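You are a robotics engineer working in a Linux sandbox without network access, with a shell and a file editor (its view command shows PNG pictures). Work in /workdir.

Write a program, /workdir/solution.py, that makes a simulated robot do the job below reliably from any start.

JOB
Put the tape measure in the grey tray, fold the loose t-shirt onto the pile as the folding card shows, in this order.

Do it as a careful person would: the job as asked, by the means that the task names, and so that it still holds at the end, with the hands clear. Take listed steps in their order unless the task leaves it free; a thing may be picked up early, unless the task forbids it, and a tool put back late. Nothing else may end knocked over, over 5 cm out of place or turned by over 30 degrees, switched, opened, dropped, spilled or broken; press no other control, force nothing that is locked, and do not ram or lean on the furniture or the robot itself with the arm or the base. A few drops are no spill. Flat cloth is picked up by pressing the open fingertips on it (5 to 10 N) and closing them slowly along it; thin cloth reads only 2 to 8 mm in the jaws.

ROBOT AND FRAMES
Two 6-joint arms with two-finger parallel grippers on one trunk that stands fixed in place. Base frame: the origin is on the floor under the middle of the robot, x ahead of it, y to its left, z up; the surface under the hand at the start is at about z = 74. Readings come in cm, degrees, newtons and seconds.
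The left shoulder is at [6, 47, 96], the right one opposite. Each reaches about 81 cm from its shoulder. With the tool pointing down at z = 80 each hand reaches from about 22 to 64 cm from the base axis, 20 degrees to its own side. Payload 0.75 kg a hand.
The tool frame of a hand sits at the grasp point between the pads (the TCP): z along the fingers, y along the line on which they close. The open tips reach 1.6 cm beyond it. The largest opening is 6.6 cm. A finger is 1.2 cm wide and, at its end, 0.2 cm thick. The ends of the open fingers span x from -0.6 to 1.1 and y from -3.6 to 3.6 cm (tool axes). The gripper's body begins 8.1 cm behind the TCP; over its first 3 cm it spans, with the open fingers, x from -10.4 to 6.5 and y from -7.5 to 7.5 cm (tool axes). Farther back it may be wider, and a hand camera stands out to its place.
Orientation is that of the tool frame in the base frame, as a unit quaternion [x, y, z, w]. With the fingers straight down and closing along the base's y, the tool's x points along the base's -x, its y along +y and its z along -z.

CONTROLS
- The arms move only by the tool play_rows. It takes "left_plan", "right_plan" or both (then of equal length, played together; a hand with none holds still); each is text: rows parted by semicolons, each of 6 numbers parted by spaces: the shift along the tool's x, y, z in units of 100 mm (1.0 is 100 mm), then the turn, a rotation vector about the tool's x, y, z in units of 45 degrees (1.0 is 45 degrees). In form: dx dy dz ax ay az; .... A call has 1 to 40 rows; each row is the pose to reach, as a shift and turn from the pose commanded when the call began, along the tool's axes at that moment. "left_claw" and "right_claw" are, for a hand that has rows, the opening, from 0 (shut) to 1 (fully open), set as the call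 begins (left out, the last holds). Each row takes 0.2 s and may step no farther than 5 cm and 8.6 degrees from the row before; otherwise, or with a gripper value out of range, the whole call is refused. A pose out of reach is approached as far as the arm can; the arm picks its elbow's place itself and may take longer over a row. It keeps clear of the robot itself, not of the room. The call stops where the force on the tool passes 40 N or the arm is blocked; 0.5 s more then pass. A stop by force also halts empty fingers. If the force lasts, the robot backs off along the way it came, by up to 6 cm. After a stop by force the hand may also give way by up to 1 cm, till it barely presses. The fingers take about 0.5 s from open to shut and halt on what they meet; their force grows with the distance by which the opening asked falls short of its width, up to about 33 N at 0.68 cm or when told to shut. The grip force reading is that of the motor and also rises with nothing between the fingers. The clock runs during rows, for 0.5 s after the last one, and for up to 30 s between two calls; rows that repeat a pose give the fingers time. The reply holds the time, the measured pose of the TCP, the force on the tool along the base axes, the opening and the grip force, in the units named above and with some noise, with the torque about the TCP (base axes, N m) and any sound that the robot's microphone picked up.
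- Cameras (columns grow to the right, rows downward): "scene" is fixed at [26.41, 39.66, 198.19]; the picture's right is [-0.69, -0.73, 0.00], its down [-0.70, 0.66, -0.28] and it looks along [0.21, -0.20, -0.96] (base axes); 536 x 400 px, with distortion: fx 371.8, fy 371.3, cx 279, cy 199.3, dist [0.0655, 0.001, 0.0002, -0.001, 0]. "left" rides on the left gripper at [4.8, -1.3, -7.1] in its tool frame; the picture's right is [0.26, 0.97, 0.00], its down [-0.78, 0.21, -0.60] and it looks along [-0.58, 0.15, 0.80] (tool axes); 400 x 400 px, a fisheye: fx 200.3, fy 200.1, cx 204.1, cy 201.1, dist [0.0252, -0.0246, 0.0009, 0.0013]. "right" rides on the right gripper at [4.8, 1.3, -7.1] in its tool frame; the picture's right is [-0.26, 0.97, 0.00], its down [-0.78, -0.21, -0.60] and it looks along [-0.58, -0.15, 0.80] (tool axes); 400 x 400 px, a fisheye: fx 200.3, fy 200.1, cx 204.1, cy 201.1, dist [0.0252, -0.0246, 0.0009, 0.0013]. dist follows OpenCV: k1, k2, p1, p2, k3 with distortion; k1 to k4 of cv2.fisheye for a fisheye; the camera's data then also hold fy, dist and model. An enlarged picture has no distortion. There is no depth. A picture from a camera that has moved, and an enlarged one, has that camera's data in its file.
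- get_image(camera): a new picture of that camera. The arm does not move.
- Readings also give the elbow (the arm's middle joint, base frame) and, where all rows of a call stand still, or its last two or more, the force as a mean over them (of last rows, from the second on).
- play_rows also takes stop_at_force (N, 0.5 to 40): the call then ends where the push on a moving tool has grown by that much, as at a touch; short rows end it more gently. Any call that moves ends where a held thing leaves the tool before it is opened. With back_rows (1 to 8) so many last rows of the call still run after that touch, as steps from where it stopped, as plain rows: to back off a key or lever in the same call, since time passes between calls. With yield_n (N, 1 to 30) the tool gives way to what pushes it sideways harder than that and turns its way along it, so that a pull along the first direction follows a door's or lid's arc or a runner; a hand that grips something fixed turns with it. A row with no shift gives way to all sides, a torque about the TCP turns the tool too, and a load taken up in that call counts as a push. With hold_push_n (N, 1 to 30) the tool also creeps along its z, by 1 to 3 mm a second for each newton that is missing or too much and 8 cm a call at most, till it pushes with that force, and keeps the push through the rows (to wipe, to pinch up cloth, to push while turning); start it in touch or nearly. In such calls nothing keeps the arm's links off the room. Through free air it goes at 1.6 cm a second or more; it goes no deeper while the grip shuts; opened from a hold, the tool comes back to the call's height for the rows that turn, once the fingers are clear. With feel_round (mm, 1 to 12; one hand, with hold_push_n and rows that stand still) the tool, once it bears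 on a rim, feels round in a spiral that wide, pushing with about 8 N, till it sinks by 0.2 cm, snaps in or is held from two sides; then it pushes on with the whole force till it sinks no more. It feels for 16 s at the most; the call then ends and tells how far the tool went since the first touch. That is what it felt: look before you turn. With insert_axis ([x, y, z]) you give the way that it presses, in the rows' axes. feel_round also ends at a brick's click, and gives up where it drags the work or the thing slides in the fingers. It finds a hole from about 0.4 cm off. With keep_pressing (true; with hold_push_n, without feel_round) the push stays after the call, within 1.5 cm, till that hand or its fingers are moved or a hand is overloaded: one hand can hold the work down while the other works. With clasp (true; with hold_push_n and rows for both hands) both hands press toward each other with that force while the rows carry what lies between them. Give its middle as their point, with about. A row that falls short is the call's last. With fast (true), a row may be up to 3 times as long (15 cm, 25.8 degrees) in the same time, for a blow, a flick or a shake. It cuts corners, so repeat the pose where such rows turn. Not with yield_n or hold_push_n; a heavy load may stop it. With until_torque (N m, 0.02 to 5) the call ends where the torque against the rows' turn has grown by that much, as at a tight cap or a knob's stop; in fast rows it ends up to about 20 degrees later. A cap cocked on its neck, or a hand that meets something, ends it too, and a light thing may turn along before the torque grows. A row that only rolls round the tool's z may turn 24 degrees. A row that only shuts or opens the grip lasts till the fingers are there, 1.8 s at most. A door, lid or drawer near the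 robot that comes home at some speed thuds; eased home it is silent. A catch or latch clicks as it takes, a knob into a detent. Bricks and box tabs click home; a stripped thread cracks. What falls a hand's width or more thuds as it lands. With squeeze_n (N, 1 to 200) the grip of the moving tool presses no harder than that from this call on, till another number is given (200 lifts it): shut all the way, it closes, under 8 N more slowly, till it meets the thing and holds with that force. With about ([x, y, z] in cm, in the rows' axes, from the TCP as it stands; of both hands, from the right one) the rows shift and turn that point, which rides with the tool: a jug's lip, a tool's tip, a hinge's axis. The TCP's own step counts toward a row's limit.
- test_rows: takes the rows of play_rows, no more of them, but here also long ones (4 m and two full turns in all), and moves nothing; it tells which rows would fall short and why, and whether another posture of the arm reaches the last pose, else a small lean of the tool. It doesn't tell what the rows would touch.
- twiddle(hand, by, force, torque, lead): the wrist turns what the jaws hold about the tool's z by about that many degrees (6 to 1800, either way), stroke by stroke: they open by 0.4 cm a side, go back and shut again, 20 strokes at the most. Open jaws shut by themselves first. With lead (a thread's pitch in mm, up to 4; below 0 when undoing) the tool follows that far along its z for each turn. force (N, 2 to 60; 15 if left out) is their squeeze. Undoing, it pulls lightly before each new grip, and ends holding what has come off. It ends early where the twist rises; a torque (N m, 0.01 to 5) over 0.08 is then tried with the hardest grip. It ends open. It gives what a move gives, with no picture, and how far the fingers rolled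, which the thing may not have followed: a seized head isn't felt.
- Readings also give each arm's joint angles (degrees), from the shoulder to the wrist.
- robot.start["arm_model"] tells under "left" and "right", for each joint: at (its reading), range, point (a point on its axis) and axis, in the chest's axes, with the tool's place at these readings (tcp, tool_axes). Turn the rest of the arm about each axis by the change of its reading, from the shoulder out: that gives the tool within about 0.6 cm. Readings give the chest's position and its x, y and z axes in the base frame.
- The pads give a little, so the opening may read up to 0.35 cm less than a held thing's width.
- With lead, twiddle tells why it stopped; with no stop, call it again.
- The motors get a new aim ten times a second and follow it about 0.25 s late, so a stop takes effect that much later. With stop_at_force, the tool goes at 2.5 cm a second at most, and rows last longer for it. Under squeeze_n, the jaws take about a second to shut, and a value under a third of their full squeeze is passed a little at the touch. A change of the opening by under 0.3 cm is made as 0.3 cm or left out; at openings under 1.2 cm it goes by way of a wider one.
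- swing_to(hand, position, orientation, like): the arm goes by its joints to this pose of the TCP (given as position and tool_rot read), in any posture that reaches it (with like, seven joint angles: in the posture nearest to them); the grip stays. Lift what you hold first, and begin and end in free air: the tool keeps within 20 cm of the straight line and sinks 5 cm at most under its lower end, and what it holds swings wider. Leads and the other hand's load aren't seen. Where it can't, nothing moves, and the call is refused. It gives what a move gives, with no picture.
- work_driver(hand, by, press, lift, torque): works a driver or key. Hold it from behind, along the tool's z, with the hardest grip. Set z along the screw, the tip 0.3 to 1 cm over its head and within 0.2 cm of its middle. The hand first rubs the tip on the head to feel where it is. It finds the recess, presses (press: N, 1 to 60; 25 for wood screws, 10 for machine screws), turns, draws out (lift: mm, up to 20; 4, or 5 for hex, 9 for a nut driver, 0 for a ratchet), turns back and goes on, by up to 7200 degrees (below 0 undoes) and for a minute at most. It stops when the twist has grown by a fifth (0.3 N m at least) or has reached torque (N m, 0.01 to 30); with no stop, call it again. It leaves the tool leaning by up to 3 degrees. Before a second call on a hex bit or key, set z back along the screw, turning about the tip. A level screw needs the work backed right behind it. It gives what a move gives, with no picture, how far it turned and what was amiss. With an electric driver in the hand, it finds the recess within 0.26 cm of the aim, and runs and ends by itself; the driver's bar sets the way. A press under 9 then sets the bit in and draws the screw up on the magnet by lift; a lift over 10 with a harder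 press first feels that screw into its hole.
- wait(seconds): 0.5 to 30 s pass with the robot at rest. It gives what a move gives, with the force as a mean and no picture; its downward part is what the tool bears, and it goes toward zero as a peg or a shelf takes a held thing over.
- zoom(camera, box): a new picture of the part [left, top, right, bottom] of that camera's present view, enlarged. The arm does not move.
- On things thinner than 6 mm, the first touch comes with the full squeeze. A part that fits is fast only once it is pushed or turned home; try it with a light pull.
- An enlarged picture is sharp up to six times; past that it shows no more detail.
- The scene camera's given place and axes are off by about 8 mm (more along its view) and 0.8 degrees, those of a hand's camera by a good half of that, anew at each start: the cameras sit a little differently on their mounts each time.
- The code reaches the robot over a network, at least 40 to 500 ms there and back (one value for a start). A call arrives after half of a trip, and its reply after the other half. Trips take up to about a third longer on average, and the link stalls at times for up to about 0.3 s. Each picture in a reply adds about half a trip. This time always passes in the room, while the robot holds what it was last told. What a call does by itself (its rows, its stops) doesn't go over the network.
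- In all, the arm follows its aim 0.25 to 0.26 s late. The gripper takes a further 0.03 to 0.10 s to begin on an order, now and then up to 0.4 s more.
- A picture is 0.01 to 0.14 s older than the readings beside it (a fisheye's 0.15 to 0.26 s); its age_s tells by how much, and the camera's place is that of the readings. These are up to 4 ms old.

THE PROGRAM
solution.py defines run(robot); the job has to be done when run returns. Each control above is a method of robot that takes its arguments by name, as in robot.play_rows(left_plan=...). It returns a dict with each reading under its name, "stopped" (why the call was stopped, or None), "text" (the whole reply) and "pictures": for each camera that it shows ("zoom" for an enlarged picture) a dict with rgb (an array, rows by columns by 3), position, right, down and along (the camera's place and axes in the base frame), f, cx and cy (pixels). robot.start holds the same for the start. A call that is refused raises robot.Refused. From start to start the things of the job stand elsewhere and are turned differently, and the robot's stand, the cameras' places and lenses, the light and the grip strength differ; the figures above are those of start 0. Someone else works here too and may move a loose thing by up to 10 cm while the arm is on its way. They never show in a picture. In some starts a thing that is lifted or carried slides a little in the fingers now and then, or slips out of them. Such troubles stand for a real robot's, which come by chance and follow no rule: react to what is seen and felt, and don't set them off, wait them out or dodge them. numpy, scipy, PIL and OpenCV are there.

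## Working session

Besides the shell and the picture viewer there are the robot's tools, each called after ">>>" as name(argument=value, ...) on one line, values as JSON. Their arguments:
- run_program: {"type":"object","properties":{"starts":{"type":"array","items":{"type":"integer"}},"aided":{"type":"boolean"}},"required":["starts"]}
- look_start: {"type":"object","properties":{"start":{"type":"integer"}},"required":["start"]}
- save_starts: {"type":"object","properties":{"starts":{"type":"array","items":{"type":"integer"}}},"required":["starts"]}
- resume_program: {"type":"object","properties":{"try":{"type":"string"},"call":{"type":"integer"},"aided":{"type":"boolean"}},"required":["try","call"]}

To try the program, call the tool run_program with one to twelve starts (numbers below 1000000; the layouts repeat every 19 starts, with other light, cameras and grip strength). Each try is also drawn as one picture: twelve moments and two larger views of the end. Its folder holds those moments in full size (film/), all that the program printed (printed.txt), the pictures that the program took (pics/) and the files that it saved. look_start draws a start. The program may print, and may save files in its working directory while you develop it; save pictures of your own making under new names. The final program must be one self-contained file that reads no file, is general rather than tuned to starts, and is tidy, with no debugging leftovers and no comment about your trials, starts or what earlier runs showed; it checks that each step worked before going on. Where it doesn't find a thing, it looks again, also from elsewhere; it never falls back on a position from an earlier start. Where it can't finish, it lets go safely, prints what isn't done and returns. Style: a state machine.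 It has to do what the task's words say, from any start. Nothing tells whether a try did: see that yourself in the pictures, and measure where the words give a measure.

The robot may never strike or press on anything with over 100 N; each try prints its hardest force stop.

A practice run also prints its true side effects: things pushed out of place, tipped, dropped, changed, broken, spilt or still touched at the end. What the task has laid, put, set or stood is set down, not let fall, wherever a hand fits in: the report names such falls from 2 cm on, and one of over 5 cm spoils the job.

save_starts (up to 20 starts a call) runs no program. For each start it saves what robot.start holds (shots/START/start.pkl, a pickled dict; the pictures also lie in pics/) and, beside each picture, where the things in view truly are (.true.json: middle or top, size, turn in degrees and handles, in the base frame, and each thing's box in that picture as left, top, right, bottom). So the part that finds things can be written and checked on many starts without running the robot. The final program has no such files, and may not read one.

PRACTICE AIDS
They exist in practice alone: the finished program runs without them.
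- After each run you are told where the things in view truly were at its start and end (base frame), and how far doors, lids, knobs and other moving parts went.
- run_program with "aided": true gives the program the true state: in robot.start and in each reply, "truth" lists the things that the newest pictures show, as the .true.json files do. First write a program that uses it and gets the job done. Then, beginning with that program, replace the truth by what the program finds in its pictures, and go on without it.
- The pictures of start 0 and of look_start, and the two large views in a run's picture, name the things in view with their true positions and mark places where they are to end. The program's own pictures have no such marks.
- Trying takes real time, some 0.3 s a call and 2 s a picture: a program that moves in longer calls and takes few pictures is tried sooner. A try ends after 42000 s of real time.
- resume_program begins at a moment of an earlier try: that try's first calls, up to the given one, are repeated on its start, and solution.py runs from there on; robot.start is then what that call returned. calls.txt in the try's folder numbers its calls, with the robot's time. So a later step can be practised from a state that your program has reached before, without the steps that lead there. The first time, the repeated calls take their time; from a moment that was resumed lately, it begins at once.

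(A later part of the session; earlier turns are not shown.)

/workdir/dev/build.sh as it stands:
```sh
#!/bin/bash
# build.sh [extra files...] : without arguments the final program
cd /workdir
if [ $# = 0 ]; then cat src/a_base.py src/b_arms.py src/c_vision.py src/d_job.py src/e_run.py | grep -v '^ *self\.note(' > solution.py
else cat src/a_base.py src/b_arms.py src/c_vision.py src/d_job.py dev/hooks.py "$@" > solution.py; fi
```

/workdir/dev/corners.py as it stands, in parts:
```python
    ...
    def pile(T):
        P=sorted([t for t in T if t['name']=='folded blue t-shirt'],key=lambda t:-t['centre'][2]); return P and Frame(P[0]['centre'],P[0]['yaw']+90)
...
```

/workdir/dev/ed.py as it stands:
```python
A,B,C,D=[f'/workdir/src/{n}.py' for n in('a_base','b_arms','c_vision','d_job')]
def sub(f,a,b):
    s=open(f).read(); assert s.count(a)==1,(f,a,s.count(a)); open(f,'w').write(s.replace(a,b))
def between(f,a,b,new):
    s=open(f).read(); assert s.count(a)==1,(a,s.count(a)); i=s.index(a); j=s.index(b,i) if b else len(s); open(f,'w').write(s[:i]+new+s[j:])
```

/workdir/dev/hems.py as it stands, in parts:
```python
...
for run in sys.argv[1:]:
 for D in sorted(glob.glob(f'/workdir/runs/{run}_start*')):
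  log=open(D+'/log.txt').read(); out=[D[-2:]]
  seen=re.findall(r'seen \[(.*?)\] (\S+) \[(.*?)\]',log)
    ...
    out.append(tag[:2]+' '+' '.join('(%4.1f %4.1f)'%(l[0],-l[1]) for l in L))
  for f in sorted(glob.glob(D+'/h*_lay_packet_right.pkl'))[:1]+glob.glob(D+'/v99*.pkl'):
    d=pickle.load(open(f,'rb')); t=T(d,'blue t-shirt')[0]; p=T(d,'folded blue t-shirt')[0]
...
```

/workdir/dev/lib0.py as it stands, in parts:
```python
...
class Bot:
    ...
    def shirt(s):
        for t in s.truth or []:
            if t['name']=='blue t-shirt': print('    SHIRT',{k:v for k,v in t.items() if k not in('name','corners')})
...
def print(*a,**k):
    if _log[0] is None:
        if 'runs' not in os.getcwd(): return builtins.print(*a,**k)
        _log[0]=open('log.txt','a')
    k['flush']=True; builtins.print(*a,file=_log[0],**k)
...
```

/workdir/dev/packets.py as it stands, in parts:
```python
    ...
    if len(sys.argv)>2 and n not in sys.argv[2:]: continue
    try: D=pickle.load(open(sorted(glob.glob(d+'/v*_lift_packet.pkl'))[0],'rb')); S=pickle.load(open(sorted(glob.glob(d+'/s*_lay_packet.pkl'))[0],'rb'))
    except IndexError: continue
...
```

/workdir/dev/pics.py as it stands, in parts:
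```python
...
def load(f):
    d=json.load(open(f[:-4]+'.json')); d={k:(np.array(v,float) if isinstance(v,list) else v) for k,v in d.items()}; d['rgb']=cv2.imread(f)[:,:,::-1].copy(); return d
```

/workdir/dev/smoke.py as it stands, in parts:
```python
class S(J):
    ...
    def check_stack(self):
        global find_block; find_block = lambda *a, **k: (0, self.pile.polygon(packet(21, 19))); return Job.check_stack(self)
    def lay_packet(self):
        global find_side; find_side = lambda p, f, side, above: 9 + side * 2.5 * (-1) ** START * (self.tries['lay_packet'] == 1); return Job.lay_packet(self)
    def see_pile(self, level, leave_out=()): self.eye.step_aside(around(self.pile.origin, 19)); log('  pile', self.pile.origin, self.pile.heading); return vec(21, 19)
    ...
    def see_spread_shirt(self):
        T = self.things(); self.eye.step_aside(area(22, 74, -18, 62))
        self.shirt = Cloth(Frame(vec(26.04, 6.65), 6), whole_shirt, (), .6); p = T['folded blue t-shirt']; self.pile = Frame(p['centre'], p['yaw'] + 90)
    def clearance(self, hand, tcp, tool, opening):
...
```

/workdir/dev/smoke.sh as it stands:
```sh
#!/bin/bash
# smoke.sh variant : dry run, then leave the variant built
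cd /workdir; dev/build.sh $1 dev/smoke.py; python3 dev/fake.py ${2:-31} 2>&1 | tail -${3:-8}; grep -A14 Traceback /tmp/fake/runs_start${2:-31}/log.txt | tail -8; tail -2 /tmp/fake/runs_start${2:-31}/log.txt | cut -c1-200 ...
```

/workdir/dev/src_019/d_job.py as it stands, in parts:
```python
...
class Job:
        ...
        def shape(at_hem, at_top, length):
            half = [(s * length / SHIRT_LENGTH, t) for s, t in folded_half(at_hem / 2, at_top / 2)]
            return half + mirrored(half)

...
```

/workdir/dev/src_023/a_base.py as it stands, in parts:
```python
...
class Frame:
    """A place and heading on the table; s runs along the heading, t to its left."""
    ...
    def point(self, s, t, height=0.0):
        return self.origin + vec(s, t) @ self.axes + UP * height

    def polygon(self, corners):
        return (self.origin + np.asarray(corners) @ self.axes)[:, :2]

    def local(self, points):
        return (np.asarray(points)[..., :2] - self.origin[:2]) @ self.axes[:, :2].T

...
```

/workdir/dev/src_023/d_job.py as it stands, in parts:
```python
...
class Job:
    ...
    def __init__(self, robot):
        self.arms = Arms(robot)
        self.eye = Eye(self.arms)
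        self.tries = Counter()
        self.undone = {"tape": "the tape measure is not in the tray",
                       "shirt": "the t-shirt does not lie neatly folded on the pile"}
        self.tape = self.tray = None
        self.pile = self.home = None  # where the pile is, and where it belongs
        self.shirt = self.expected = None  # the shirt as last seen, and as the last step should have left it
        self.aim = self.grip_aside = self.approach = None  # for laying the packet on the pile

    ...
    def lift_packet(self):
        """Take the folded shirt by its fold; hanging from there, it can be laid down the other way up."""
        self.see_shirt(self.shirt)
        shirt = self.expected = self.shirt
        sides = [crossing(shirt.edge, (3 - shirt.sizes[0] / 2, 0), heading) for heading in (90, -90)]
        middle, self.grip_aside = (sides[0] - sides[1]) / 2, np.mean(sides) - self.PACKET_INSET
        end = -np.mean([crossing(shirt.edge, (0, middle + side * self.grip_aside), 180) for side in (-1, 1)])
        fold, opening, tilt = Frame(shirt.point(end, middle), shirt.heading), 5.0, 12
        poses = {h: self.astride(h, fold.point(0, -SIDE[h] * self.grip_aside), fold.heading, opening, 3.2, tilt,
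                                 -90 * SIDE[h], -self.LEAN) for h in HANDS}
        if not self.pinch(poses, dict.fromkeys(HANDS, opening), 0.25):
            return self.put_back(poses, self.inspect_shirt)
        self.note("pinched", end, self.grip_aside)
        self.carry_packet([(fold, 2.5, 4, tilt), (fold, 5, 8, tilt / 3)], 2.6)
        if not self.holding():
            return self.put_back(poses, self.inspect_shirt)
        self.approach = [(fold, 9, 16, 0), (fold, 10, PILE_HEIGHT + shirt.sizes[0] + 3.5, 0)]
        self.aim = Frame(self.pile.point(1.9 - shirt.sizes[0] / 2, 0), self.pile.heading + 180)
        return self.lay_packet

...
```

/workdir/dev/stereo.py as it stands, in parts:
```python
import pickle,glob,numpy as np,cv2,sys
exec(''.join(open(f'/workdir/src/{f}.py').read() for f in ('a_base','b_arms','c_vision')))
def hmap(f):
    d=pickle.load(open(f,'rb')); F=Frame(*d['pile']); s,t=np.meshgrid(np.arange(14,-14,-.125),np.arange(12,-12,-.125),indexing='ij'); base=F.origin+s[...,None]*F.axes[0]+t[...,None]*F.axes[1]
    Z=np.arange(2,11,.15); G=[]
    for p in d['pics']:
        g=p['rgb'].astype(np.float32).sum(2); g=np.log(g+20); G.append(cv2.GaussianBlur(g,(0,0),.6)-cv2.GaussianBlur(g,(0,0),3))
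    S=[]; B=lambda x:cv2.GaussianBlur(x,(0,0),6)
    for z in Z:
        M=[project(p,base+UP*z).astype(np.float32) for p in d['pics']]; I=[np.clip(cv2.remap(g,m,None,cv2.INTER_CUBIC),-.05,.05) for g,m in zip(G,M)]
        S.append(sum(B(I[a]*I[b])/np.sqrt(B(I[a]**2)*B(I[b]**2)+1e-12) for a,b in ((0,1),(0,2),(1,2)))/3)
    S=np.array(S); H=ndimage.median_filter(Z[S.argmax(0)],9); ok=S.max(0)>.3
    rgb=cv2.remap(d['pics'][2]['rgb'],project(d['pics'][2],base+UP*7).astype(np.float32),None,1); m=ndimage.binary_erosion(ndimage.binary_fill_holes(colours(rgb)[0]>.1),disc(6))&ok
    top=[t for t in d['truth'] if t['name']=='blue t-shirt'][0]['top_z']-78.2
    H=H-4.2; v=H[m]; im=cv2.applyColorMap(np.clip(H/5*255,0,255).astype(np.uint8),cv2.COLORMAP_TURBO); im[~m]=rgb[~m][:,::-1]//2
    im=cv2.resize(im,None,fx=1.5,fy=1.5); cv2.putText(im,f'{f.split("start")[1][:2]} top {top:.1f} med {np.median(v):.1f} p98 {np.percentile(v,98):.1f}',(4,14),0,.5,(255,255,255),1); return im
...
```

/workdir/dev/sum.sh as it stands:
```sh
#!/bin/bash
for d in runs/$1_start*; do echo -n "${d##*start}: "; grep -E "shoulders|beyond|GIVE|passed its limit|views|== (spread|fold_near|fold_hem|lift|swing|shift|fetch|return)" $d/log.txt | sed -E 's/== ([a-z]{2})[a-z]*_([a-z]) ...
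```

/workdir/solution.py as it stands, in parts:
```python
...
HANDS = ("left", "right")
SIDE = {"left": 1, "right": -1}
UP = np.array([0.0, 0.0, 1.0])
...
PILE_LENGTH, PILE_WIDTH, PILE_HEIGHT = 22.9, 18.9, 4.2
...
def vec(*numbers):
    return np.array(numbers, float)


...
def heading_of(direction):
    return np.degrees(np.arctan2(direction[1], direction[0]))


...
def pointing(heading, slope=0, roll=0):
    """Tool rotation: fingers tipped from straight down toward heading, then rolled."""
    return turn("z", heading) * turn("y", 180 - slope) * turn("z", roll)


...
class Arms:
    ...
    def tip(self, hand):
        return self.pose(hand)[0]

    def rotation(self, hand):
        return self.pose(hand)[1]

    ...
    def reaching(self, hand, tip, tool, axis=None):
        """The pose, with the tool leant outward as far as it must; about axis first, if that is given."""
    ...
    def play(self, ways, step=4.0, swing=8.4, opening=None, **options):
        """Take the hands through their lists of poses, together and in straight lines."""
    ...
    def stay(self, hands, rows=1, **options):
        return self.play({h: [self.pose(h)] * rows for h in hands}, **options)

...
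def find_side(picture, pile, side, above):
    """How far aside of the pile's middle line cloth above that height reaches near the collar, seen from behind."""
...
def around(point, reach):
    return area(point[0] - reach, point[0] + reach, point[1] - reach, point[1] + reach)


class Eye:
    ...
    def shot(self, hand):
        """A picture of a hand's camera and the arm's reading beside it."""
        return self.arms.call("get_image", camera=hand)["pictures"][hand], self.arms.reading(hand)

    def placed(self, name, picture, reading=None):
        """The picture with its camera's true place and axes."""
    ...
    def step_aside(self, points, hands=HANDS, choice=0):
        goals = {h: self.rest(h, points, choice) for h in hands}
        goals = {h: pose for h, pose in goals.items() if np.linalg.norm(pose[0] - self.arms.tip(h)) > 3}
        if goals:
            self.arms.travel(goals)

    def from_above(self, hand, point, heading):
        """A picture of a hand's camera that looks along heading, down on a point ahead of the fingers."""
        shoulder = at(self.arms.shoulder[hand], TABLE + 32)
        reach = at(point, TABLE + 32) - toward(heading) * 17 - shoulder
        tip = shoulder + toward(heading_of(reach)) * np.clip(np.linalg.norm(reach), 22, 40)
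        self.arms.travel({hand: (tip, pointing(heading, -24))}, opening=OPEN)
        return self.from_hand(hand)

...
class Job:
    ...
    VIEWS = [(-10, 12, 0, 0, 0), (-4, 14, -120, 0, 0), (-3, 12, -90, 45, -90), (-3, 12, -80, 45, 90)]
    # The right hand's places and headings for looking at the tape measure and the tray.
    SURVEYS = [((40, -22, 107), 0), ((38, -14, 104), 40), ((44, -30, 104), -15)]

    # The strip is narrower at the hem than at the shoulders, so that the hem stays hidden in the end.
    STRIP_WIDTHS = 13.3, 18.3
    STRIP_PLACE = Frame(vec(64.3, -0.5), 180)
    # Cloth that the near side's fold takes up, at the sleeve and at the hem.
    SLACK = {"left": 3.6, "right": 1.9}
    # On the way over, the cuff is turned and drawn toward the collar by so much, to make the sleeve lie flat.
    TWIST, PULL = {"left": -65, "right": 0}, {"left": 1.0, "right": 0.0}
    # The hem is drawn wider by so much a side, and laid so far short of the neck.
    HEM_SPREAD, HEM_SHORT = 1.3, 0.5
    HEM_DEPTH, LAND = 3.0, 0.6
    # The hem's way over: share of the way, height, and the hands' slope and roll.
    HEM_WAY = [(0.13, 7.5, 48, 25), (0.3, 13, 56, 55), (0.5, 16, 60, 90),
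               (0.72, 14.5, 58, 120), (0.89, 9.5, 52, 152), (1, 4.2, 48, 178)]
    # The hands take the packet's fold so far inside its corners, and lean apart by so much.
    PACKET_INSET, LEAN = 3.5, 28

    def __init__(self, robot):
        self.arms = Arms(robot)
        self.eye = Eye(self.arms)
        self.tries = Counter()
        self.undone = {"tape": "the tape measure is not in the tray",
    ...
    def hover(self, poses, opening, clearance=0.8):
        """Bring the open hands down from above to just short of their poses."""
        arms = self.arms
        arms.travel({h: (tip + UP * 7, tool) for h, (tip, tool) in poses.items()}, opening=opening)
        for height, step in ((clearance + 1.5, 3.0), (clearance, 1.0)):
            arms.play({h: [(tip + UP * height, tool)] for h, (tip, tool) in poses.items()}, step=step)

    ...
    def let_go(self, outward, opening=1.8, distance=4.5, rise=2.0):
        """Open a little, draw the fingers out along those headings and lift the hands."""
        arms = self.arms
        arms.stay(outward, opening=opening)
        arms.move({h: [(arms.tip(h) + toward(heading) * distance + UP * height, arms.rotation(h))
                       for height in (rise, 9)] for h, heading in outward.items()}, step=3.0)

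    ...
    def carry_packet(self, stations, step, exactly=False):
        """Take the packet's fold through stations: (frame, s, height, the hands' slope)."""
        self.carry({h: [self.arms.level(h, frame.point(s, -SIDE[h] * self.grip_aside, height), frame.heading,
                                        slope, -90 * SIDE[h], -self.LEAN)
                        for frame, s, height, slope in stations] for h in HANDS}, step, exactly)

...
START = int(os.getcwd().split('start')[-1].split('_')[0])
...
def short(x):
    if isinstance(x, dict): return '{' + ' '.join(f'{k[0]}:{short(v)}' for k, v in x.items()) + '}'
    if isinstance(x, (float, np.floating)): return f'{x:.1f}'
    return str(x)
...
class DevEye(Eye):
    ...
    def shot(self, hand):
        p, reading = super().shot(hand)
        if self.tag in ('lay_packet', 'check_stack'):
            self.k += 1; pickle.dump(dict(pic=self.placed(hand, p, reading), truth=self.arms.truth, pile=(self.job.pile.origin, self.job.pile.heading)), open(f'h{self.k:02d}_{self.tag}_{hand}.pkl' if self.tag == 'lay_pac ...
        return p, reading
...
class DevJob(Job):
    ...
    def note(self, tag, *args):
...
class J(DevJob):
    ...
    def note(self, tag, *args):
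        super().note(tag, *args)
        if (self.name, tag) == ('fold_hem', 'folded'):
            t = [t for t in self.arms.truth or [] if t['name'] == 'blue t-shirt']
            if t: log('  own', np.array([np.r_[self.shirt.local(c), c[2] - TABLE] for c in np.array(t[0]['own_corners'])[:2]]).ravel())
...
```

```bash
cd /workdir; cat > dev/necks.py <<'EOF'
"""neck's place aside (robot's left +) in the strip, the packet, the grip's frame and at each lay"""
import pickle,glob,numpy as np,sys,re
exec(''.join(open(f'/workdir/src/{f}.py').read() for f in ('a_base','b_arms','c_vision')))
def T(d,n): return [t for t in d['truth'] or [] if t['name']==n]
num=lambda s: np.array(s.replace(',',' ').split(),float)
for run in sys.argv[1:]:
 for D in sorted(glob.glob(f'/workdir/runs/{run}_start*')):
  log=open(D+'/log.txt').read(); out=[D[-2:]]
  seen=re.findall(r'seen \[(.*?)\] (\S+) \[(.*?)\].*?neck=\[(.*?)\]',log)
  if 'lay_packet' not in log: continue
  strips=[s for s in seen if len(s[2].split())==3]
  for s,n in((seen[0],'one'),(strips[-1],'strip'),(seen[-1],'packet')):
    F=Frame(num(s[0]),float(s[1])); out.append('%s %4.1f'%(n,-F.local(num(s[3]))[1]))
  S=pickle.load(open(sorted(glob.glob(D+'/s*_lay_packet.pkl'))[0],'rb'))['job']; fold=Frame(*S['approach'][0][0]['F'])
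  o,h,_,sz,_,edge=S['shirt']['C']; P=Frame(o,h); E=fold.local(P.polygon(edge))
  sh=[E[(E[:,0]>a)&(E[:,0]<b),1] for a,b in((15,19),(9,13))]
  out.append('| fold: neck %4.1f sh %4.1f w %4.1f mid %4.1f'%(-fold.local(num(seen[-1][3]))[1],-(sh[0].max()+sh[0].min())/2,np.ptp(sh[0]),-(sh[1].max()+sh[1].min())/2))
  shs=re.findall(r'shoulders \[(.*?)\]',log)
  for f,s in zip(sorted(glob.glob(D+'/h*_lay_packet_right.pkl')),shs):
    d=pickle.load(open(f,'rb')); t=T(d,'blue t-shirt')[0]; p=T(d,'folded blue t-shirt')
    if not p: continue
    F=Frame(p[0]['centre'],p[0]['yaw']+90); s=num(s); e=Frame(*d['pile']); off=F.local(e.point(8,0))[1]
    out.append('| neck %4.1f aside %4.1f (pile %4.1f) w %4.1f'%(F.local(t['neck'])[1],(s[0]-s[1])/2,off,s[0]+s[1]))
  print(*out)
EOF
python3 dev/necks.py 021 022 023
```

```text
31 one  0.1 strip -1.6 packet -1.2 | fold: neck -1.3 sh -0.8 w 20.5 mid  0.7
32 one -0.1 strip -0.8 packet -0.9 | fold: neck -0.9 sh  0.2 w 18.5 mid -0.2 | neck -2.2 aside -1.1 (pile  0.3) w 18.8 | neck -0.8 aside  0.8 (pile  0.3) w 18.5 | neck -1.1 aside  0.7 (pile  0.3) w 19.5
33 one  0.6 strip -0.5 packet -0.3 | fold: neck -0.4 sh -0.1 w 18.5 mid -0.3 | neck -0.1 aside  1.0 (pile  0.3) w 17.9 | neck -1.5 aside  0.6 (pile  0.3) w 21.0
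34 one -0.1 strip -1.8 packet -2.8 | fold: neck -2.9 sh -0.2 w 18.3 mid -0.0 | neck -0.6 aside  0.3 (pile  0.7) w 16.1
35 one  0.0 strip -0.9 packet -1.7 | fold: neck -1.7 sh -0.9 w 19.8 mid  0.4 | neck -1.3 aside -0.9 (pile  1.0) w 18.4 | neck  0.2 aside  0.9 (pile  1.0) w 18.6 | neck -1.1 aside  0.2 (pile  0.9) w 19.9
36 one -0.6 strip  0.1 packet  0.3 | fold: neck  0.3 sh -0.3 w 19.5 mid  0.2 | neck  1.7 aside  0.5 (pile  0.1) w 19.4
37 one  0.5 strip -0.4 packet -0.5 | fold: neck -0.4 sh -0.1 w 18.6 mid  0.2 | neck  1.4 aside  1.2 (pile  0.6) w 18.6 | neck -0.5 aside -0.3 (pile  0.6) w 20.4
38 one -1.7 strip -0.1 packet -0.5 | fold: neck -0.6 sh -0.6 w 19.5 mid -0.0 | neck -0.0 aside -0.2 (pile -0.1) w 18.0
39 one -0.5 strip -0.5 packet -0.2 | fold: neck -0.4 sh -0.3 w 17.8 mid -0.2 | neck -1.6 aside  0.7 (pile -0.2) w 17.2
40 one  0.8 strip -0.9 packet -0.7 | fold: neck -0.8 sh -0.0 w 18.5 mid -0.2 | neck -0.2 aside  0.6 (pile  0.3) w 17.9
41 one  0.3 strip -0.6 packet -0.9 | fold: neck -0.9 sh  0.1 w 17.6 mid  0.2 | neck -0.5 aside  0.5 (pile  0.2) w 17.7
42 one -0.2 strip -0.6 packet  0.6 | fold: neck  0.5 sh -0.1 w 18.0 mid -0.3 | neck  1.5 aside  0.4 (pile -0.0) w 18.1
43 one -1.0 strip -0.9 packet -2.0 | fold: neck -2.2 sh -0.5 w 19.0 mid -0.2 | neck -0.3 aside -0.2 (pile  0.0) w 16.3
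44 one -0.4 strip -0.5 packet -1.0 | fold: neck -0.9 sh -0.7 w 20.5 mid  0.1 | neck  0.2 aside  0.0 (pile -0.2) w 18.6
45 one  0.2 strip -0.8 packet -0.7 | fold: neck -0.7 sh -0.0 w 17.3 mid -0.1 | neck -1.3 aside  0.1 (pile  0.1) w 16.9
46 one -0.6 strip -1.6 packet -0.9 | fold: neck -1.4 sh -0.4 w 19.6 mid -0.8 | neck -0.4 aside  0.3 (pile  0.4) w 17.3
47 one  0.8 strip -0.8 packet -0.5 | fold: neck -0.6 sh -0.4 w 18.4 mid -0.3 | neck  0.2 aside  0.9 (pile  0.4) w 17.0
48 one  0.1 strip  0.2 packet  1.0 | fold: neck  0.5 sh -0.7 w 20.0 mid -0.9 | neck -0.8 aside  0.1 (pile -0.4) w 19.2
50 one  0.7 strip -0.2 packet -0.4 | fold: neck -0.5 sh -0.2 w 18.7 mid -0.2 | neck  0.2 aside  0.8 (pile  0.3) w 17.4
51 one  0.5 strip -0.5 packet -0.2 | fold: neck -0.7 sh -0.7 w 18.9 mid -0.2 | neck -2.1 aside -0.8 (pile -0.4) w 17.8
52 one  0.3 strip  0.2 packet  1.1 | fold: neck  0.7 sh -0.3 w 19.0 mid -0.4 | neck -1.4 aside -0.1 (pile  0.0) w 15.9
53 one  0.6 strip -0.7 packet -0.9 | fold: neck -1.0 sh  0.1 w 18.5 mid  0.0 | neck -0.4 aside -0.6 (pile  0.7) w 15.7
54 one  0.3 strip -0.6 packet -0.9 | fold: neck -1.3 sh -0.4 w 18.7 mid -0.4 | neck -2.8 aside -0.8 (pile  0.5) w 18.9
55 one -0.9 strip  0.4 packet  1.1 | fold: neck  0.9 sh -0.7 w 19.6 mid -0.1 | neck  2.9 aside  1.2 (pile  0.1) w 20.2 | neck  0.9 aside -0.7 (pile  0.0) w 21.0 | neck  2.0 aside  0.2 (pile  0.0) w 22.1
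56 one -0.3 strip -0.0 packet  0.1 | fold: neck -0.1 sh -0.4 w 18.2 mid -0.2 | neck -1.6 aside -0.3 (pile  0.1) w 20.3
57 one -1.3 strip  0.1 packet  0.4 | fold: neck  0.4 sh -1.2 w 19.3 mid -0.4 | neck  1.5 aside  0.7 (pile -0.2) w 18.6
58 one -0.6 strip  0.3 packet  0.6 | fold: neck  0.1 sh -0.9 w 19.0 mid -0.6 | neck -1.5 aside -1.2 (pile -0.3) w 18.3 | neck -0.0 aside  0.2 (pile -0.4) w 19.6
59 one -0.8 strip -0.0 packet  0.6 | fold: neck  0.2 sh -0.4 w 19.8 mid -0.8 | neck  1.3 aside  0.8 (pile -0.3) w 18.9
60 one -0.5 strip -0.4 packet  0.3 | fold: neck  0.4 sh -0.3 w 18.8 mid  0.2 | neck  0.8 aside  1.0 (pile  0.2) w 19.7 | neck -1.9 aside -0.1 (pile  0.2) w 20.5
61 one -0.5 strip  0.6 packet  1.2 | fold: neck  1.3 sh  0.1 w 18.8 mid  0.1 | neck -0.7 aside  1.0 (pile -0.4) w 20.0 | neck -3.3 aside -0.5 (pile -0.5) w 20.3
62 one -0.6 strip  0.5 packet  0.6 | fold: neck  0.9 sh -0.8 w 20.8 mid  0.0 | neck  1.3 aside  0.4 (pile -0.2) w 18.6
63 one  0.5 strip  0.6 packet  0.9 | fold: neck  0.9 sh -0.2 w 18.8 mid -0.1 | neck  0.0 aside  0.4 (pile -0.4) w 19.6
64 one  0.8 strip -0.4 packet  0.5 | fold: neck  0.5 sh  0.4 w 18.5 mid  0.3 | neck  2.1 aside  2.0 (pile  0.4) w 18.0 | neck -1.0 aside -0.2 (pile  0.4) w 19.3
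65 one -0.6 strip -0.8 packet -0.9 | fold: neck -0.7 sh -0.8 w 19.8 mid -0.2 | neck  2.0 aside  1.5 (pile  0.6) w 19.1 | neck -1.0 aside -0.0 (pile  0.4) w 19.3
66 one  0.3 strip -0.8 packet  0.7 | fold: neck  0.6 sh  0.1 w 19.0 mid -0.3 | neck  2.7 aside  1.8 (pile  0.2) w 18.8 | neck -1.7 aside -0.2 (pile  0.1) w 19.5
```

```bash
cd /workdir; python3 - <<'EOF'
exec(open('dev/ed.py').read())
sub(D,'SLACK = {"left": 3.6, "right": 1.9}','SLACK = {"left": 3.0, "right": 1.9}')
sub(D,'''               (0.72, 14.5, 58, 120), (0.89, 9.5, 52, 152), (1, 4.2, 48, 178)]''','''               (0.72, 15, 62, 120), (0.92, 11, 64, 152), (1, 7.5, 64, 172), (1, 4.2, 64, 178)]''')
sub(D,'HEM_SPREAD, HEM_SHORT = 1.3, 0.5','HEM_SPREAD, HEM_SHORT = 1.3, 1.0')
EOF
cat > dev/v_24.py <<'EOF'
class J(DevJob):
    DRAG = 2.5 if START % 2 else 0.0
    LAND = 2.5 if START // 2 % 2 else 0.6
    W = (START - 67) // 4 % 3
    def both(self, tag):
        self.eye.tag = 'x'
        pictures = {h: self.eye.placed(h, *self.eye.shot(h)) for h in HANDS}; self.eye.tag = self.name
        pickle.dump(dict(pics=pictures, truth=self.arms.truth, pile=(self.pile.origin, self.pile.heading), tips={h: self.arms.tip(h) for h in HANDS}), open(f'both_{tag}.pkl', 'wb'))
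        t = [t for t in self.arms.truth or [] if t['name'] == 'blue t-shirt']
        l, r = self.arms.tip('left'), self.arms.tip('right'); F = Frame((l + r) / 2, heading_of(l - r) - 90); z = (l + r)[2] / 2
        if t: log('  hang', tag, 'dz', short(l[2] - r[2]), 'neck', np.r_[F.local(t[0]['neck']), t[0]['neck'][2] - z], 'own', *[np.r_[F.local(c), c[2] - z] for c in np.array(t[0]['own_corners'])])
        return pictures
    def sides(self, tag):
        pictures = self.both(tag)
        shoulders, widest = (vec(*(find_side(pictures[h], self.pile, SIDE[h], above) for h in HANDS)) for above in (PILE_HEIGHT + 0.6, -2))
        self.note("shoulders", np.r_[shoulders, widest]); return shoulders
    def lay_packet(self):
        length = self.shirt.sizes[0]
        top = PILE_HEIGHT + length + 0.5
        aim = Frame(self.aim.point(-self.DRAG, 0), self.aim.heading)
        stations = [(aim, -(length + self.LAND - self.DRAG * 0.4) * back, top - (length - 1.7) * down, -26 * max(down, 0))
                    for back, down in ((1, -0.13), (0.97, 0.02), (0.65, 0.17), (0.35, 0.42), (0.12, 0.75), (0, 1))]
        self.carry_packet(self.approach, 4.0); self.arms.stay(HANDS); self.both('up')
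        self.carry_packet(stations[:1], 4.0, exactly=True); self.both('over')
        self.carry_packet(stations[1:], 3.5, exactly=True)
        shoulders = self.sides('laid')
        if self.DRAG:
            askew = np.clip(np.degrees(np.nan_to_num(shoulders[0] - shoulders[1]) / 2 / (length - 2)), -7, 7); log('  askew', short(askew))
            self.carry_packet([(Frame(self.aim.origin, self.aim.heading - askew * min(1.6 * u, 1)), -self.DRAG * (1 - u), *stations[-1][2:]) for u in (0.3, 0.65, 1)], 0.6, exactly=True)
            self.sides('dragged')
        self.let_go(dict.fromkeys(HANDS, self.aim.heading), 3.0, 3.0, 1.8)
        return self.check_stack
    def check_stack(self):
        arms = self.arms
        self.eye.step_aside(around(self.pile.origin, 12), ["right"])
        self.eye.from_above("left", self.pile.origin, self.pile.heading); os.rename('v99_stacked.pkl', 'v99_before.pkl')
        height, reach, slope = [(PILE_HEIGHT + 0.4, 8.6, 0), (PILE_HEIGHT - 1.5, 9.4, -12), (PILE_HEIGHT + 0.4, 7.8, 0)][self.W]
        for side in (1, -1):
            tool = pointing(self.pile.heading - 90 * side, slope)
            def pose(t, h=0): return arms.reaching('left', self.pile.point(4.8, side * (t + 0.6), height + h), tool)
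            self.hover({'left': pose(13.5)}, 5.5, 0.0)
            arms.play({'left': [pose(reach)]}, step=0.8); arms.play({'left': [pose(reach)]}, step=0.8)
            log('  squared', side, self.pile.local(arms.tip('left')), short(arms.tip('left')[2]), short(np.degrees(np.arccos(-arms.rotation('left').apply(UP)[2]))))
            arms.play({'left': [pose(12.5), pose(13, 9)]}, step=2.5)
        return super().check_stack()
def make(robot): return J(robot)
EOF
sed -i 's/return Job.check_stack(self)/open("v99_stacked.pkl", "w"); return J.check_stack(self)/; s/return Job.lay_packet(self)/return J.lay_packet(self)/' dev/smoke.py
for s in 67 72 77; do echo "-- $s"; dev/smoke.sh dev/v_24.py $s 60 | grep -vE "calibrate|roll2.}  end" | cut -c1-170 | head -12; grep -E "squared|askew" /tmp/fake/runs_start$s/log.txt | head -5; done; tail -1 solution.py
```

```text
-- 67
--- 67
call 50 fold_near_side left {'singular'}  end [33.3 21.3 80.2] q [ -32.   17.  140. -119.   25.   59.]
    clock 224.7
Done.
== finish #138 t=220.9 real=2
end {} 224.7 2
  askew -7.0
  squared 1 [4.8 9.2] 78.6 0.0
  squared -1 [ 4.8 -9.2] 78.6 0.0
-- 72
--- 72
call 50 fold_near_side left {'singular'}  end [33.3 20.9 80.2] q [ -33.   17.  140. -119.   24.   59.]
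    clock 217.7
Done.
== finish #134 t=213.7 real=2
end {} 217.7 2
  squared 1 [ 4.8 10. ] 76.7 12.0
  squared -1 [  4.8 -10. ] 76.7 12.0
-- 77
--- 77
call 50 fold_near_side left {'singular'}  end [33.3 23.1 80.2] q [ -29.   16.  142. -116.   26.   60.]
    clock 220.9
Done.
== finish #138 t=216.7 real=2
end {} 220.9 2
  askew -7.0
  squared 1 [4.8 8.4] 78.6 0.0
  squared -1 [ 4.8 -8.4] 78.6 0.0
def make(robot): return J(robot)
```

```bash
cd /workdir; sed -i "s/            self.hover({'left': pose(13.5)}, 5.5, 0.0)/            arms.travel({'left': pose(13.5, 11)}, opening=5.5); arms.play({'left': [pose(13.5, 1.5)]}, step=3.0); arms.play({'left': [pose(13.5)]}, step=1.0)/; s/pose(13, 9)/pose(13, 11)/" dev/v_24.py; dev/smoke.sh dev/v_24.py 72 3 | cut -c1-150
```

```text
call 108 lay_packet left {'roll2'}  end [31.1 25.4 90.6] q [-26. -10. 142. -56.  30. 126.]
    clock 219.1
Done.
== finish #134 t=215.1 real=1
end {} 219.1 1
```

>>> run_program(starts=[67,68,69,70,71,72,73,74,75,76,77,78], aided=true)

```text
start 67: the program ran to its end; ended at 257 s after 168 calls; force stops 0; side effects: none; picture: runs/024_start67/film.png
truly, at the start (base frame, cm): tape measure middle [37.9, -15.7, 74.9], turned -52.0 degrees; works tray top [39.1, -27.3, 74.4], turned -106.0 degrees; blue t-shirt middle [49.1, 9.0, 74.2], its own corners (two of the hem, then the upper outer ends) [[24.3, 23.2, 74.2], [27.8, -9.9, 74.2], [63.2, -14.9, 74.3], [57.9, 35.3, 74.3]], the middle of its top edge [69.3, 11.2, 74.2], 100% lying open; grey tray middle [39.1, -27.3, 75.0], turned -106.0 degrees; folded blue t-shirt middle [40.1, 47.0, 77.1], turned -104.0 degrees; folded blue t-shirt middle [39.9, 47.1, 75.0], turned -106.0 degrees
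truly, at the end (base frame, cm): tape measure middle [39.2, -27.6, 75.3], turned 14.0 degrees; works tray top [39.1, -27.3, 74.4], turned -106.0 degrees; blue t-shirt middle [39.4, 45.7, 79.8], its own corners (two of the hem, then the upper outer ends) [[48.1, 44.0, 79.8], [48.0, 39.1, 79.2], [45.9, 48.3, 80.2], [41.7, 39.6, 81.1]], the middle of its top edge [48.9, 42.6, 78.7], 24% lying open; folded blue t-shirt middle [39.3, 45.8, 77.1], turned -106.0 degrees; folded blue t-shirt middle [39.4, 45.1, 75.0], turned -106.0 degrees
Done.

start 68: the program ran to its end; ended at 292 s after 154 calls; force stops 0; side effects: none; picture: runs/024_start68/film.png
truly, at the start (base frame, cm): tape measure middle [32.3, -16.9, 74.9], turned -70.0 degrees; works tray top [33.7, -28.7, 74.4], turned -78.0 degrees; blue t-shirt middle [49.1, 9.1, 74.2], its own corners (two of the hem, then the upper outer ends) [[24.3, 23.2, 74.2], [27.8, -9.9, 74.2], [63.2, -14.8, 74.3], [57.9, 35.4, 74.3]], the middle of its top edge [69.3, 11.2, 74.2], 100% lying open; grey tray middle [33.7, -28.7, 75.0], turned -78.0 degrees
truly, at the end (base frame, cm): tape measure middle [33.6, -28.5, 75.3], turned -155.0 degrees; works tray top [33.7, -28.7, 74.4], turned -78.0 degrees; blue t-shirt middle [41.4, 49.1, 79.6], its own corners (two of the hem, then the upper outer ends) [[50.7, 59.5, 76.7], [50.4, 44.9, 79.0], [46.9, 53.4, 79.3], [47.2, 44.4, 80.8]], the middle of its top edge [51.9, 51.1, 78.3], 26% lying open; folded blue t-shirt middle [43.6, 48.2, 77.1], turned -85.0 degrees; folded blue t-shirt middle [43.6, 48.6, 75.0], turned -85.0 degrees; grey tray middle [33.7, -28.7, 75.0], turned -78.0 degrees
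Done.

start 69: the program ran to its end; ended at 288 s after 158 calls; force stops 0; side effects: none; picture: runs/024_start69/film.png
truly, at the start (base frame, cm): tape measure middle [34.1, -13.6, 74.9], turned -41.0 degrees; works tray top [44.3, -25.5, 74.4], turned -70.0 degrees; blue t-shirt middle [49.1, 9.0, 74.2], its own corners (two of the hem, then the upper outer ends) [[24.3, 23.2, 74.2], [27.8, -9.9, 74.2], [63.2, -14.9, 74.3], [57.9, 35.3, 74.3]], the middle of its top edge [69.3, 11.2, 74.2], 100% lying open; grey tray middle [44.3, -25.5, 75.0], turned -70.0 degrees
truly, at the end (base frame, cm): tape measure middle [44.5, -25.6, 75.3], turned 29.0 degrees; works tray top [44.3, -25.5, 74.4], turned -70.0 degrees; blue t-shirt middle [44.8, 48.3, 79.6], its own corners (two of the hem, then the upper outer ends) [[53.7, 50.1, 79.2], [52.0, 41.5, 78.9], [51.4, 51.2, 79.4], [47.8, 41.3, 81.5]], the middle of its top edge [55.6, 45.5, 78.3], 26% lying open; folded blue t-shirt middle [44.8, 47.8, 77.1], turned -106.0 degrees; folded blue t-shirt middle [44.5, 47.2, 75.0], turned -105.0 degrees
Done.

start 70: the program ran to its end; ended at 250 s after 154 calls; force stops 0; side effects: none; picture: runs/024_start70/film.png
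truly, at the start (base frame, cm): tape measure middle [28.7, -18.5, 74.9], turned -78.0 degrees; works tray top [48.2, -28.9, 74.4], turned -59.0 degrees; blue t-shirt middle [49.1, 9.0, 74.2], its own corners (two of the hem, then the upper outer ends) [[24.3, 23.2, 74.2], [27.8, -9.9, 74.2], [63.2, -14.9, 74.3], [57.9, 35.3, 74.3]], the middle of its top edge [69.3, 11.2, 74.2], 100% lying open; grey tray middle [48.2, -28.9, 75.0], turned -59.0 degrees
truly, at the end (base frame, cm): tape measure middle [48.4, -29.2, 75.3], turned -19.0 degrees; works tray top [48.2, -28.9, 74.4], turned -59.0 degrees; blue t-shirt middle [43.4, 47.7, 79.8], its own corners (two of the hem, then the upper outer ends) [[52.1, 50.8, 79.6], [52.5, 45.3, 80.1], [46.3, 53.5, 79.6], [51.9, 44.8, 80.7]], the middle of its top edge [53.8, 47.7, 78.3], 26% lying open; folded blue t-shirt middle [44.2, 47.0, 77.1], turned -84.0 degrees; folded blue t-shirt middle [44.3, 47.1, 75.0], turned -84.0 degrees
Done.

start 71: the program ran to its end; ended at 278 s after 161 calls; force stops 0; side effects: none; picture: runs/024_start71/film.png
truly, at the start (base frame, cm): tape measure middle [30.6, -15.7, 74.9], turned -79.0 degrees; works tray top [43.6, -26.7, 74.4], turned -72.0 degrees; blue t-shirt middle [49.1, 9.0, 74.2], its own corners (two of the hem, then the upper outer ends) [[24.3, 23.2, 74.2], [27.8, -9.9, 74.2], [63.2, -14.9, 74.3], [57.9, 35.3, 74.3]], the middle of its top edge [69.3, 11.2, 74.2], 100% lying open; grey tray middle [43.6, -26.7, 75.0], turned -72.0 degrees
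truly, at the end (base frame, cm): tape measure middle [43.8, -26.4, 75.3], turned -21.0 degrees; works tray top [43.6, -26.7, 74.4], turned -72.0 degrees; blue t-shirt middle [40.5, 46.9, 79.6], its own corners (two of the hem, then the upper outer ends) [[52.6, 51.0, 79.0], [48.2, 39.8, 78.7], [44.1, 51.1, 79.0], [42.9, 39.6, 80.9]], the middle of its top edge [50.8, 45.2, 78.4], 26% lying open; folded blue t-shirt middle [40.2, 46.8, 77.1], turned -97.0 degrees; folded blue t-shirt middle [40.0, 45.9, 75.0], turned -98.0 degrees
Not done: the t-shirt does not lie neatly folded on the pile

start 72: the program ran to its end; ended at 299 s after 199 calls; force stops 0; side effects: none; picture: runs/024_start72/film.png
truly, at the start (base frame, cm): tape measure middle [29.8, -14.2, 74.9], turned -65.0 degrees; works tray top [42.2, -30.0, 74.4], turned -126.0 degrees; blue t-shirt middle [49.1, 9.0, 74.2], its own corners (two of the hem, then the upper outer ends) [[24.3, 23.2, 74.2], [27.8, -9.9, 74.2], [63.2, -14.9, 74.3], [57.9, 35.3, 74.3]], the middle of its top edge [69.3, 11.2, 74.2], 100% lying open; grey tray middle [42.2, -30.0, 75.0], turned -126.0 degrees
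truly, at the end (base frame, cm): tape measure middle [42.5, -30.3, 75.3], turned -45.0 degrees; works tray top [42.2, -30.0, 74.4], turned -126.0 degrees; blue t-shirt middle [46.9, 46.4, 79.7], its own corners (two of the hem, then the upper outer ends) [[55.7, 48.7, 78.6], [55.7, 44.4, 79.0], [52.7, 52.5, 79.4], [54.3, 43.0, 80.4]], the middle of its top edge [57.3, 49.4, 78.3], 25% lying open; folded blue t-shirt middle [49.0, 46.3, 77.1], turned -80.0 degrees; folded blue t-shirt middle [48.9, 46.9, 75.0], turned -80.0 degrees; grey tray middle [42.2, -30.0, 75.0], turned -126.0 degrees
Stopped in return_pile: it keeps failing
Not done: the pile is not back in its place

start 73: the program ran to its end; ended at 241 s after 158 calls; force stops 0; side effects: none; picture: runs/024_start73/film.png
truly, at the start (base frame, cm): tape measure middle [34.4, -13.9, 74.9], turned -44.0 degrees; works tray top [33.7, -26.7, 74.4], turned -79.0 degrees; blue t-shirt middle [49.1, 9.1, 74.2], its own corners (two of the hem, then the upper outer ends) [[24.3, 23.2, 74.2], [27.8, -9.9, 74.2], [63.2, -14.8, 74.3], [57.9, 35.4, 74.3]], the middle of its top edge [69.3, 11.2, 74.2], 100% lying open; grey tray middle [33.7, -26.7, 75.0], turned -79.0 degrees
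truly, at the end (base frame, cm): tape measure middle [33.8, -26.8, 75.3], turned -120.0 degrees; works tray top [33.7, -26.7, 74.4], turned -79.0 degrees; blue t-shirt middle [44.7, 47.7, 79.7], its own corners (two of the hem, then the upper outer ends) [[53.2, 53.1, 79.7], [54.1, 44.5, 79.0], [46.5, 54.7, 80.0], [50.9, 43.5, 82.0]], the middle of its top edge [55.5, 50.0, 78.8], 25% lying open; folded blue t-shirt middle [45.9, 48.5, 77.1], turned -72.0 degrees; folded blue t-shirt middle [45.7, 48.6, 75.0], turned -72.0 degrees
Done.

start 74: the program ran to its end; ended at 236 s after 154 calls; force stops 0; side effects: none; picture: runs/024_start74/film.png
truly, at the start (base frame, cm): tape measure middle [31.1, -20.7, 74.9], turned -89.0 degrees; works tray top [42.4, -27.5, 74.4], turned -63.0 degrees; blue t-shirt middle [49.1, 9.0, 74.2], its own corners (two of the hem, then the upper outer ends) [[24.3, 23.2, 74.2], [27.8, -9.9, 74.2], [63.2, -14.9, 74.3], [57.9, 35.3, 74.3]], the middle of its top edge [69.3, 11.2, 74.2], 100% lying open; grey tray middle [42.4, -27.5, 75.0], turned -63.0 degrees
truly, at the end (base frame, cm): tape measure middle [42.8, -27.7, 75.3], turned -32.0 degrees; blue t-shirt middle [38.9, 48.0, 79.5], its own corners (two of the hem, then the upper outer ends) [[46.3, 54.5, 79.0], [48.1, 42.7, 78.8], [43.7, 54.6, 79.8], [46.5, 43.2, 80.0]], the middle of its top edge [50.7, 47.8, 78.3], 28% lying open; folded blue t-shirt middle [39.5, 47.8, 77.1], turned -86.0 degrees; folded blue t-shirt middle [39.6, 48.0, 75.0], turned -86.0 degrees; grey tray middle [42.4, -27.5, 75.0], turned -63.0 degrees
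Done.

start 75: the program ran to its end; ended at 265 s after 171 calls; force stops 1, the hardest at 40 N; side effects: none; picture: runs/024_start75/film.png
truly, at the start (base frame, cm): tape measure middle [31.7, -23.5, 74.9], turned -62.0 degrees; works tray top [48.3, -25.2, 74.4], turned -83.0 degrees; blue t-shirt middle [49.1, 9.1, 74.2], its own corners (two of the hem, then the upper outer ends) [[24.3, 23.2, 74.2], [27.8, -9.9, 74.2], [63.2, -14.8, 74.3], [57.9, 35.4, 74.3]], the middle of its top edge [69.3, 11.2, 74.2], 100% lying open; grey tray middle [48.3, -25.2, 75.0], turned -83.0 degrees
truly, at the end (base frame, cm): tape measure middle [48.6, -25.1, 75.3], turned -48.0 degrees; works tray top [48.3, -25.2, 74.4], turned -83.0 degrees; blue t-shirt middle [46.2, 47.8, 79.7], its own corners (two of the hem, then the upper outer ends) [[54.7, 51.3, 78.7], [55.9, 42.3, 79.0], [52.0, 51.1, 79.2], [51.6, 42.0, 81.9]], the middle of its top edge [57.2, 48.0, 78.3], 26% lying open; folded blue t-shirt middle [46.2, 47.7, 77.1], turned -88.0 degrees; folded blue t-shirt middle [46.2, 47.4, 75.0], turned -89.0 degrees; grey tray middle [48.3, -25.2, 75.0], turned -83.0 degrees
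Not done: the t-shirt does not lie neatly folded on the pile

start 76: the program ran to its end; ended at 258 s after 154 calls; force stops 0; side effects: none; picture: runs/024_start76/film.png
truly, at the start (base frame, cm): tape measure middle [29.2, -17.6, 74.9], turned -51.0 degrees; works tray top [40.9, -30.4, 74.4], turned -58.0 degrees; blue t-shirt middle [49.1, 9.1, 74.2], its own corners (two of the hem, then the upper outer ends) [[24.3, 23.2, 74.2], [27.8, -9.9, 74.2], [63.2, -14.8, 74.3], [57.9, 35.4, 74.3]], the middle of its top edge [69.3, 11.2, 74.2], 100% lying open; grey tray middle [40.9, -30.4, 75.0], turned -58.0 degrees
truly, at the end (base frame, cm): tape measure middle [41.3, -30.3, 75.3], turned 28.0 degrees; works tray top [40.9, -30.4, 74.4], turned -58.0 degrees; blue t-shirt middle [40.5, 46.2, 79.8], its own corners (two of the hem, then the upper outer ends) [[49.4, 49.6, 78.6], [49.0, 42.8, 78.6], [45.7, 50.7, 80.1], [44.7, 40.0, 81.0]], the middle of its top edge [50.9, 46.5, 78.3], 24% lying open; folded blue t-shirt middle [42.7, 46.3, 77.1], turned -86.0 degrees; folded blue t-shirt middle [42.8, 46.2, 75.0], turned -90.0 degrees; grey tray middle [40.9, -30.4, 75.0], turned -58.0 degrees
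Done.

start 77: the program ran to its end; ended at 281 s after 159 calls; force stops 0; side effects: none; picture: runs/024_start77/film.png
truly, at the start (base frame, cm): tape measure middle [36.0, -22.0, 74.9], turned -80.0 degrees; works tray top [45.8, -24.9, 74.4], turned -93.0 degrees; blue t-shirt middle [49.1, 9.0, 74.2], its own corners (two of the hem, then the upper outer ends) [[24.3, 23.2, 74.2], [27.8, -9.9, 74.2], [63.2, -14.9, 74.3], [57.9, 35.3, 74.3]], the middle of its top edge [69.3, 11.2, 74.2], 100% lying open; grey tray middle [45.8, -24.9, 75.0], turned -93.0 degrees
truly, at the end (base frame, cm): tape measure middle [46.3, -24.7, 75.3], turned -64.0 degrees; works tray top [45.8, -24.9, 74.4], turned -93.0 degrees; blue t-shirt middle [40.2, 47.5, 79.9], its own corners (two of the hem, then the upper outer ends) [[50.4, 52.1, 78.6], [49.6, 44.4, 79.0], [44.3, 54.4, 79.5], [45.3, 41.4, 80.9]], the middle of its top edge [50.9, 47.8, 78.5], 24% lying open; folded blue t-shirt middle [41.0, 47.5, 77.1], turned -80.0 degrees; folded blue t-shirt middle [40.9, 48.1, 75.0], turned -81.0 degrees; grey tray middle [45.8, -24.9, 75.0], turned -93.0 degrees
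Done.

start 78: the program ran to its end; ended at 244 s after 156 calls; force stops 2, the hardest at 40 N; side effects: none; picture: runs/024_start78/film.png
truly, at the start (base frame, cm): tape measure middle [35.6, -25.0, 74.9], turned -83.0 degrees; works tray top [47.1, -25.8, 74.4], turned -68.0 degrees; blue t-shirt middle [49.1, 9.0, 74.2], its own corners (two of the hem, then the upper outer ends) [[24.3, 23.2, 74.2], [27.8, -9.9, 74.2], [63.2, -14.9, 74.3], [57.9, 35.3, 74.3]], the middle of its top edge [69.3, 11.2, 74.2], 100% lying open; grey tray middle [47.1, -25.8, 75.0], turned -68.0 degrees
truly, at the end (base frame, cm): tape measure middle [47.5, -25.5, 75.3], turned -56.0 degrees; works tray top [47.1, -25.8, 74.4], turned -68.0 degrees; blue t-shirt middle [40.3, 45.3, 79.6], its own corners (two of the hem, then the upper outer ends) [[50.6, 48.9, 78.8], [48.7, 38.8, 79.5], [43.1, 51.0, 79.9], [47.8, 40.7, 80.4]], the middle of its top edge [51.3, 43.6, 78.3], 26% lying open; folded blue t-shirt middle [41.9, 44.4, 77.1], turned -93.0 degrees; folded blue t-shirt middle [41.7, 43.8, 75.0], turned -94.0 degrees
Done.
```

```bash
cd /workdir; dev/sum.sh 024; python3 dev/final.py 024 before; cp /tmp/m.png /tmp/a.png; K=10 C=6 python3 dev/final.py 024 before; cp /tmp/m.png /tmp/a.png;  K=10 C=6 python3 dev/final.py 024; python3 -c "
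import cv2,numpy as np
a,b=cv2.imread('/tmp/a.png'),cv2.imread('/tmp/m.png'); h=a.shape[0]//2
cv2.imwrite('/tmp/m.png',np.vstack([a[:h],b[:h],a[h:],b[h:]]))"
```

```text
67: spf fon sws foh shp fep fep lip sh [8.5 9.5 9.3 9.5] sh [8.5 8.9 9.4 8.9] beyond [ 3. -0.1] beyond [2.7 0.3] rep rep rep 
68: spf fon sws foh shp fep fep lip sh [11.6 6.8 11.6 9.3] beyond [1.9 1.8] rep rep 
69: spf fon sws foh shp fep fep lip sh [10. 9. 10. 9.6] sh [9.8 8.3 9.8 9. ] beyond [2.5 1.4] rep rep 
70: spf fon sws foh shp fep fep lip sh [10.3 7.8 10.8 9.4] beyond [1.9 1.3] rep rep 
71: spf fon sws foh shp fep fep lip sh [9.5 9. 9.6 9.5] sh [8.6 8.7 8.8 9.4] beyond [3.3 0.4] beyond [3.1 0.3] rep rep 
72: spf fon sws foh shp fep fep lip sh [10.2 8.8 10.2 9.4] beyond [1.9 1.9] rep rep rep rep rep rep rep GIVE UP it keeps failing 
73: spf fon sws foh shp fep fep lip sh [ 7.2 10.4 9.5 10.4] sh [7.9 9. 9.5 9.3] beyond [1.7 0.2] rep rep 
74: spf fon sws foh shp fep fep lip sh [9.6 8.7 9.6 9.3] beyond [1.4 1.6] rep rep 
75: spf fon sws foh STOP#75l foh shp fep fep lip sh [8.7 9.7 9.2 9.7] sh [9.6 8.3 9.7 8.4] beyond [3.3 1.2] beyond [3. 1.1] rep rep 
76: spf fon sws foh shp fep fep lip sh [8.3 8.5 9.1 9. ] beyond [2.3 1.3] rep rep 
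77: spf fon sws foh shp fep fep lip sh [9. 9.1 9.8 9.8] sh [ 9.1 8. 10.2 8.7] beyond [ 2.2 -0.1] rep rep 
78: spf STOP#44r fon sws foh shp fep STOP#98l fep lip sh [10.7 7.8 10.7 9.6] beyond [1.4 1.8] rep rep 
```

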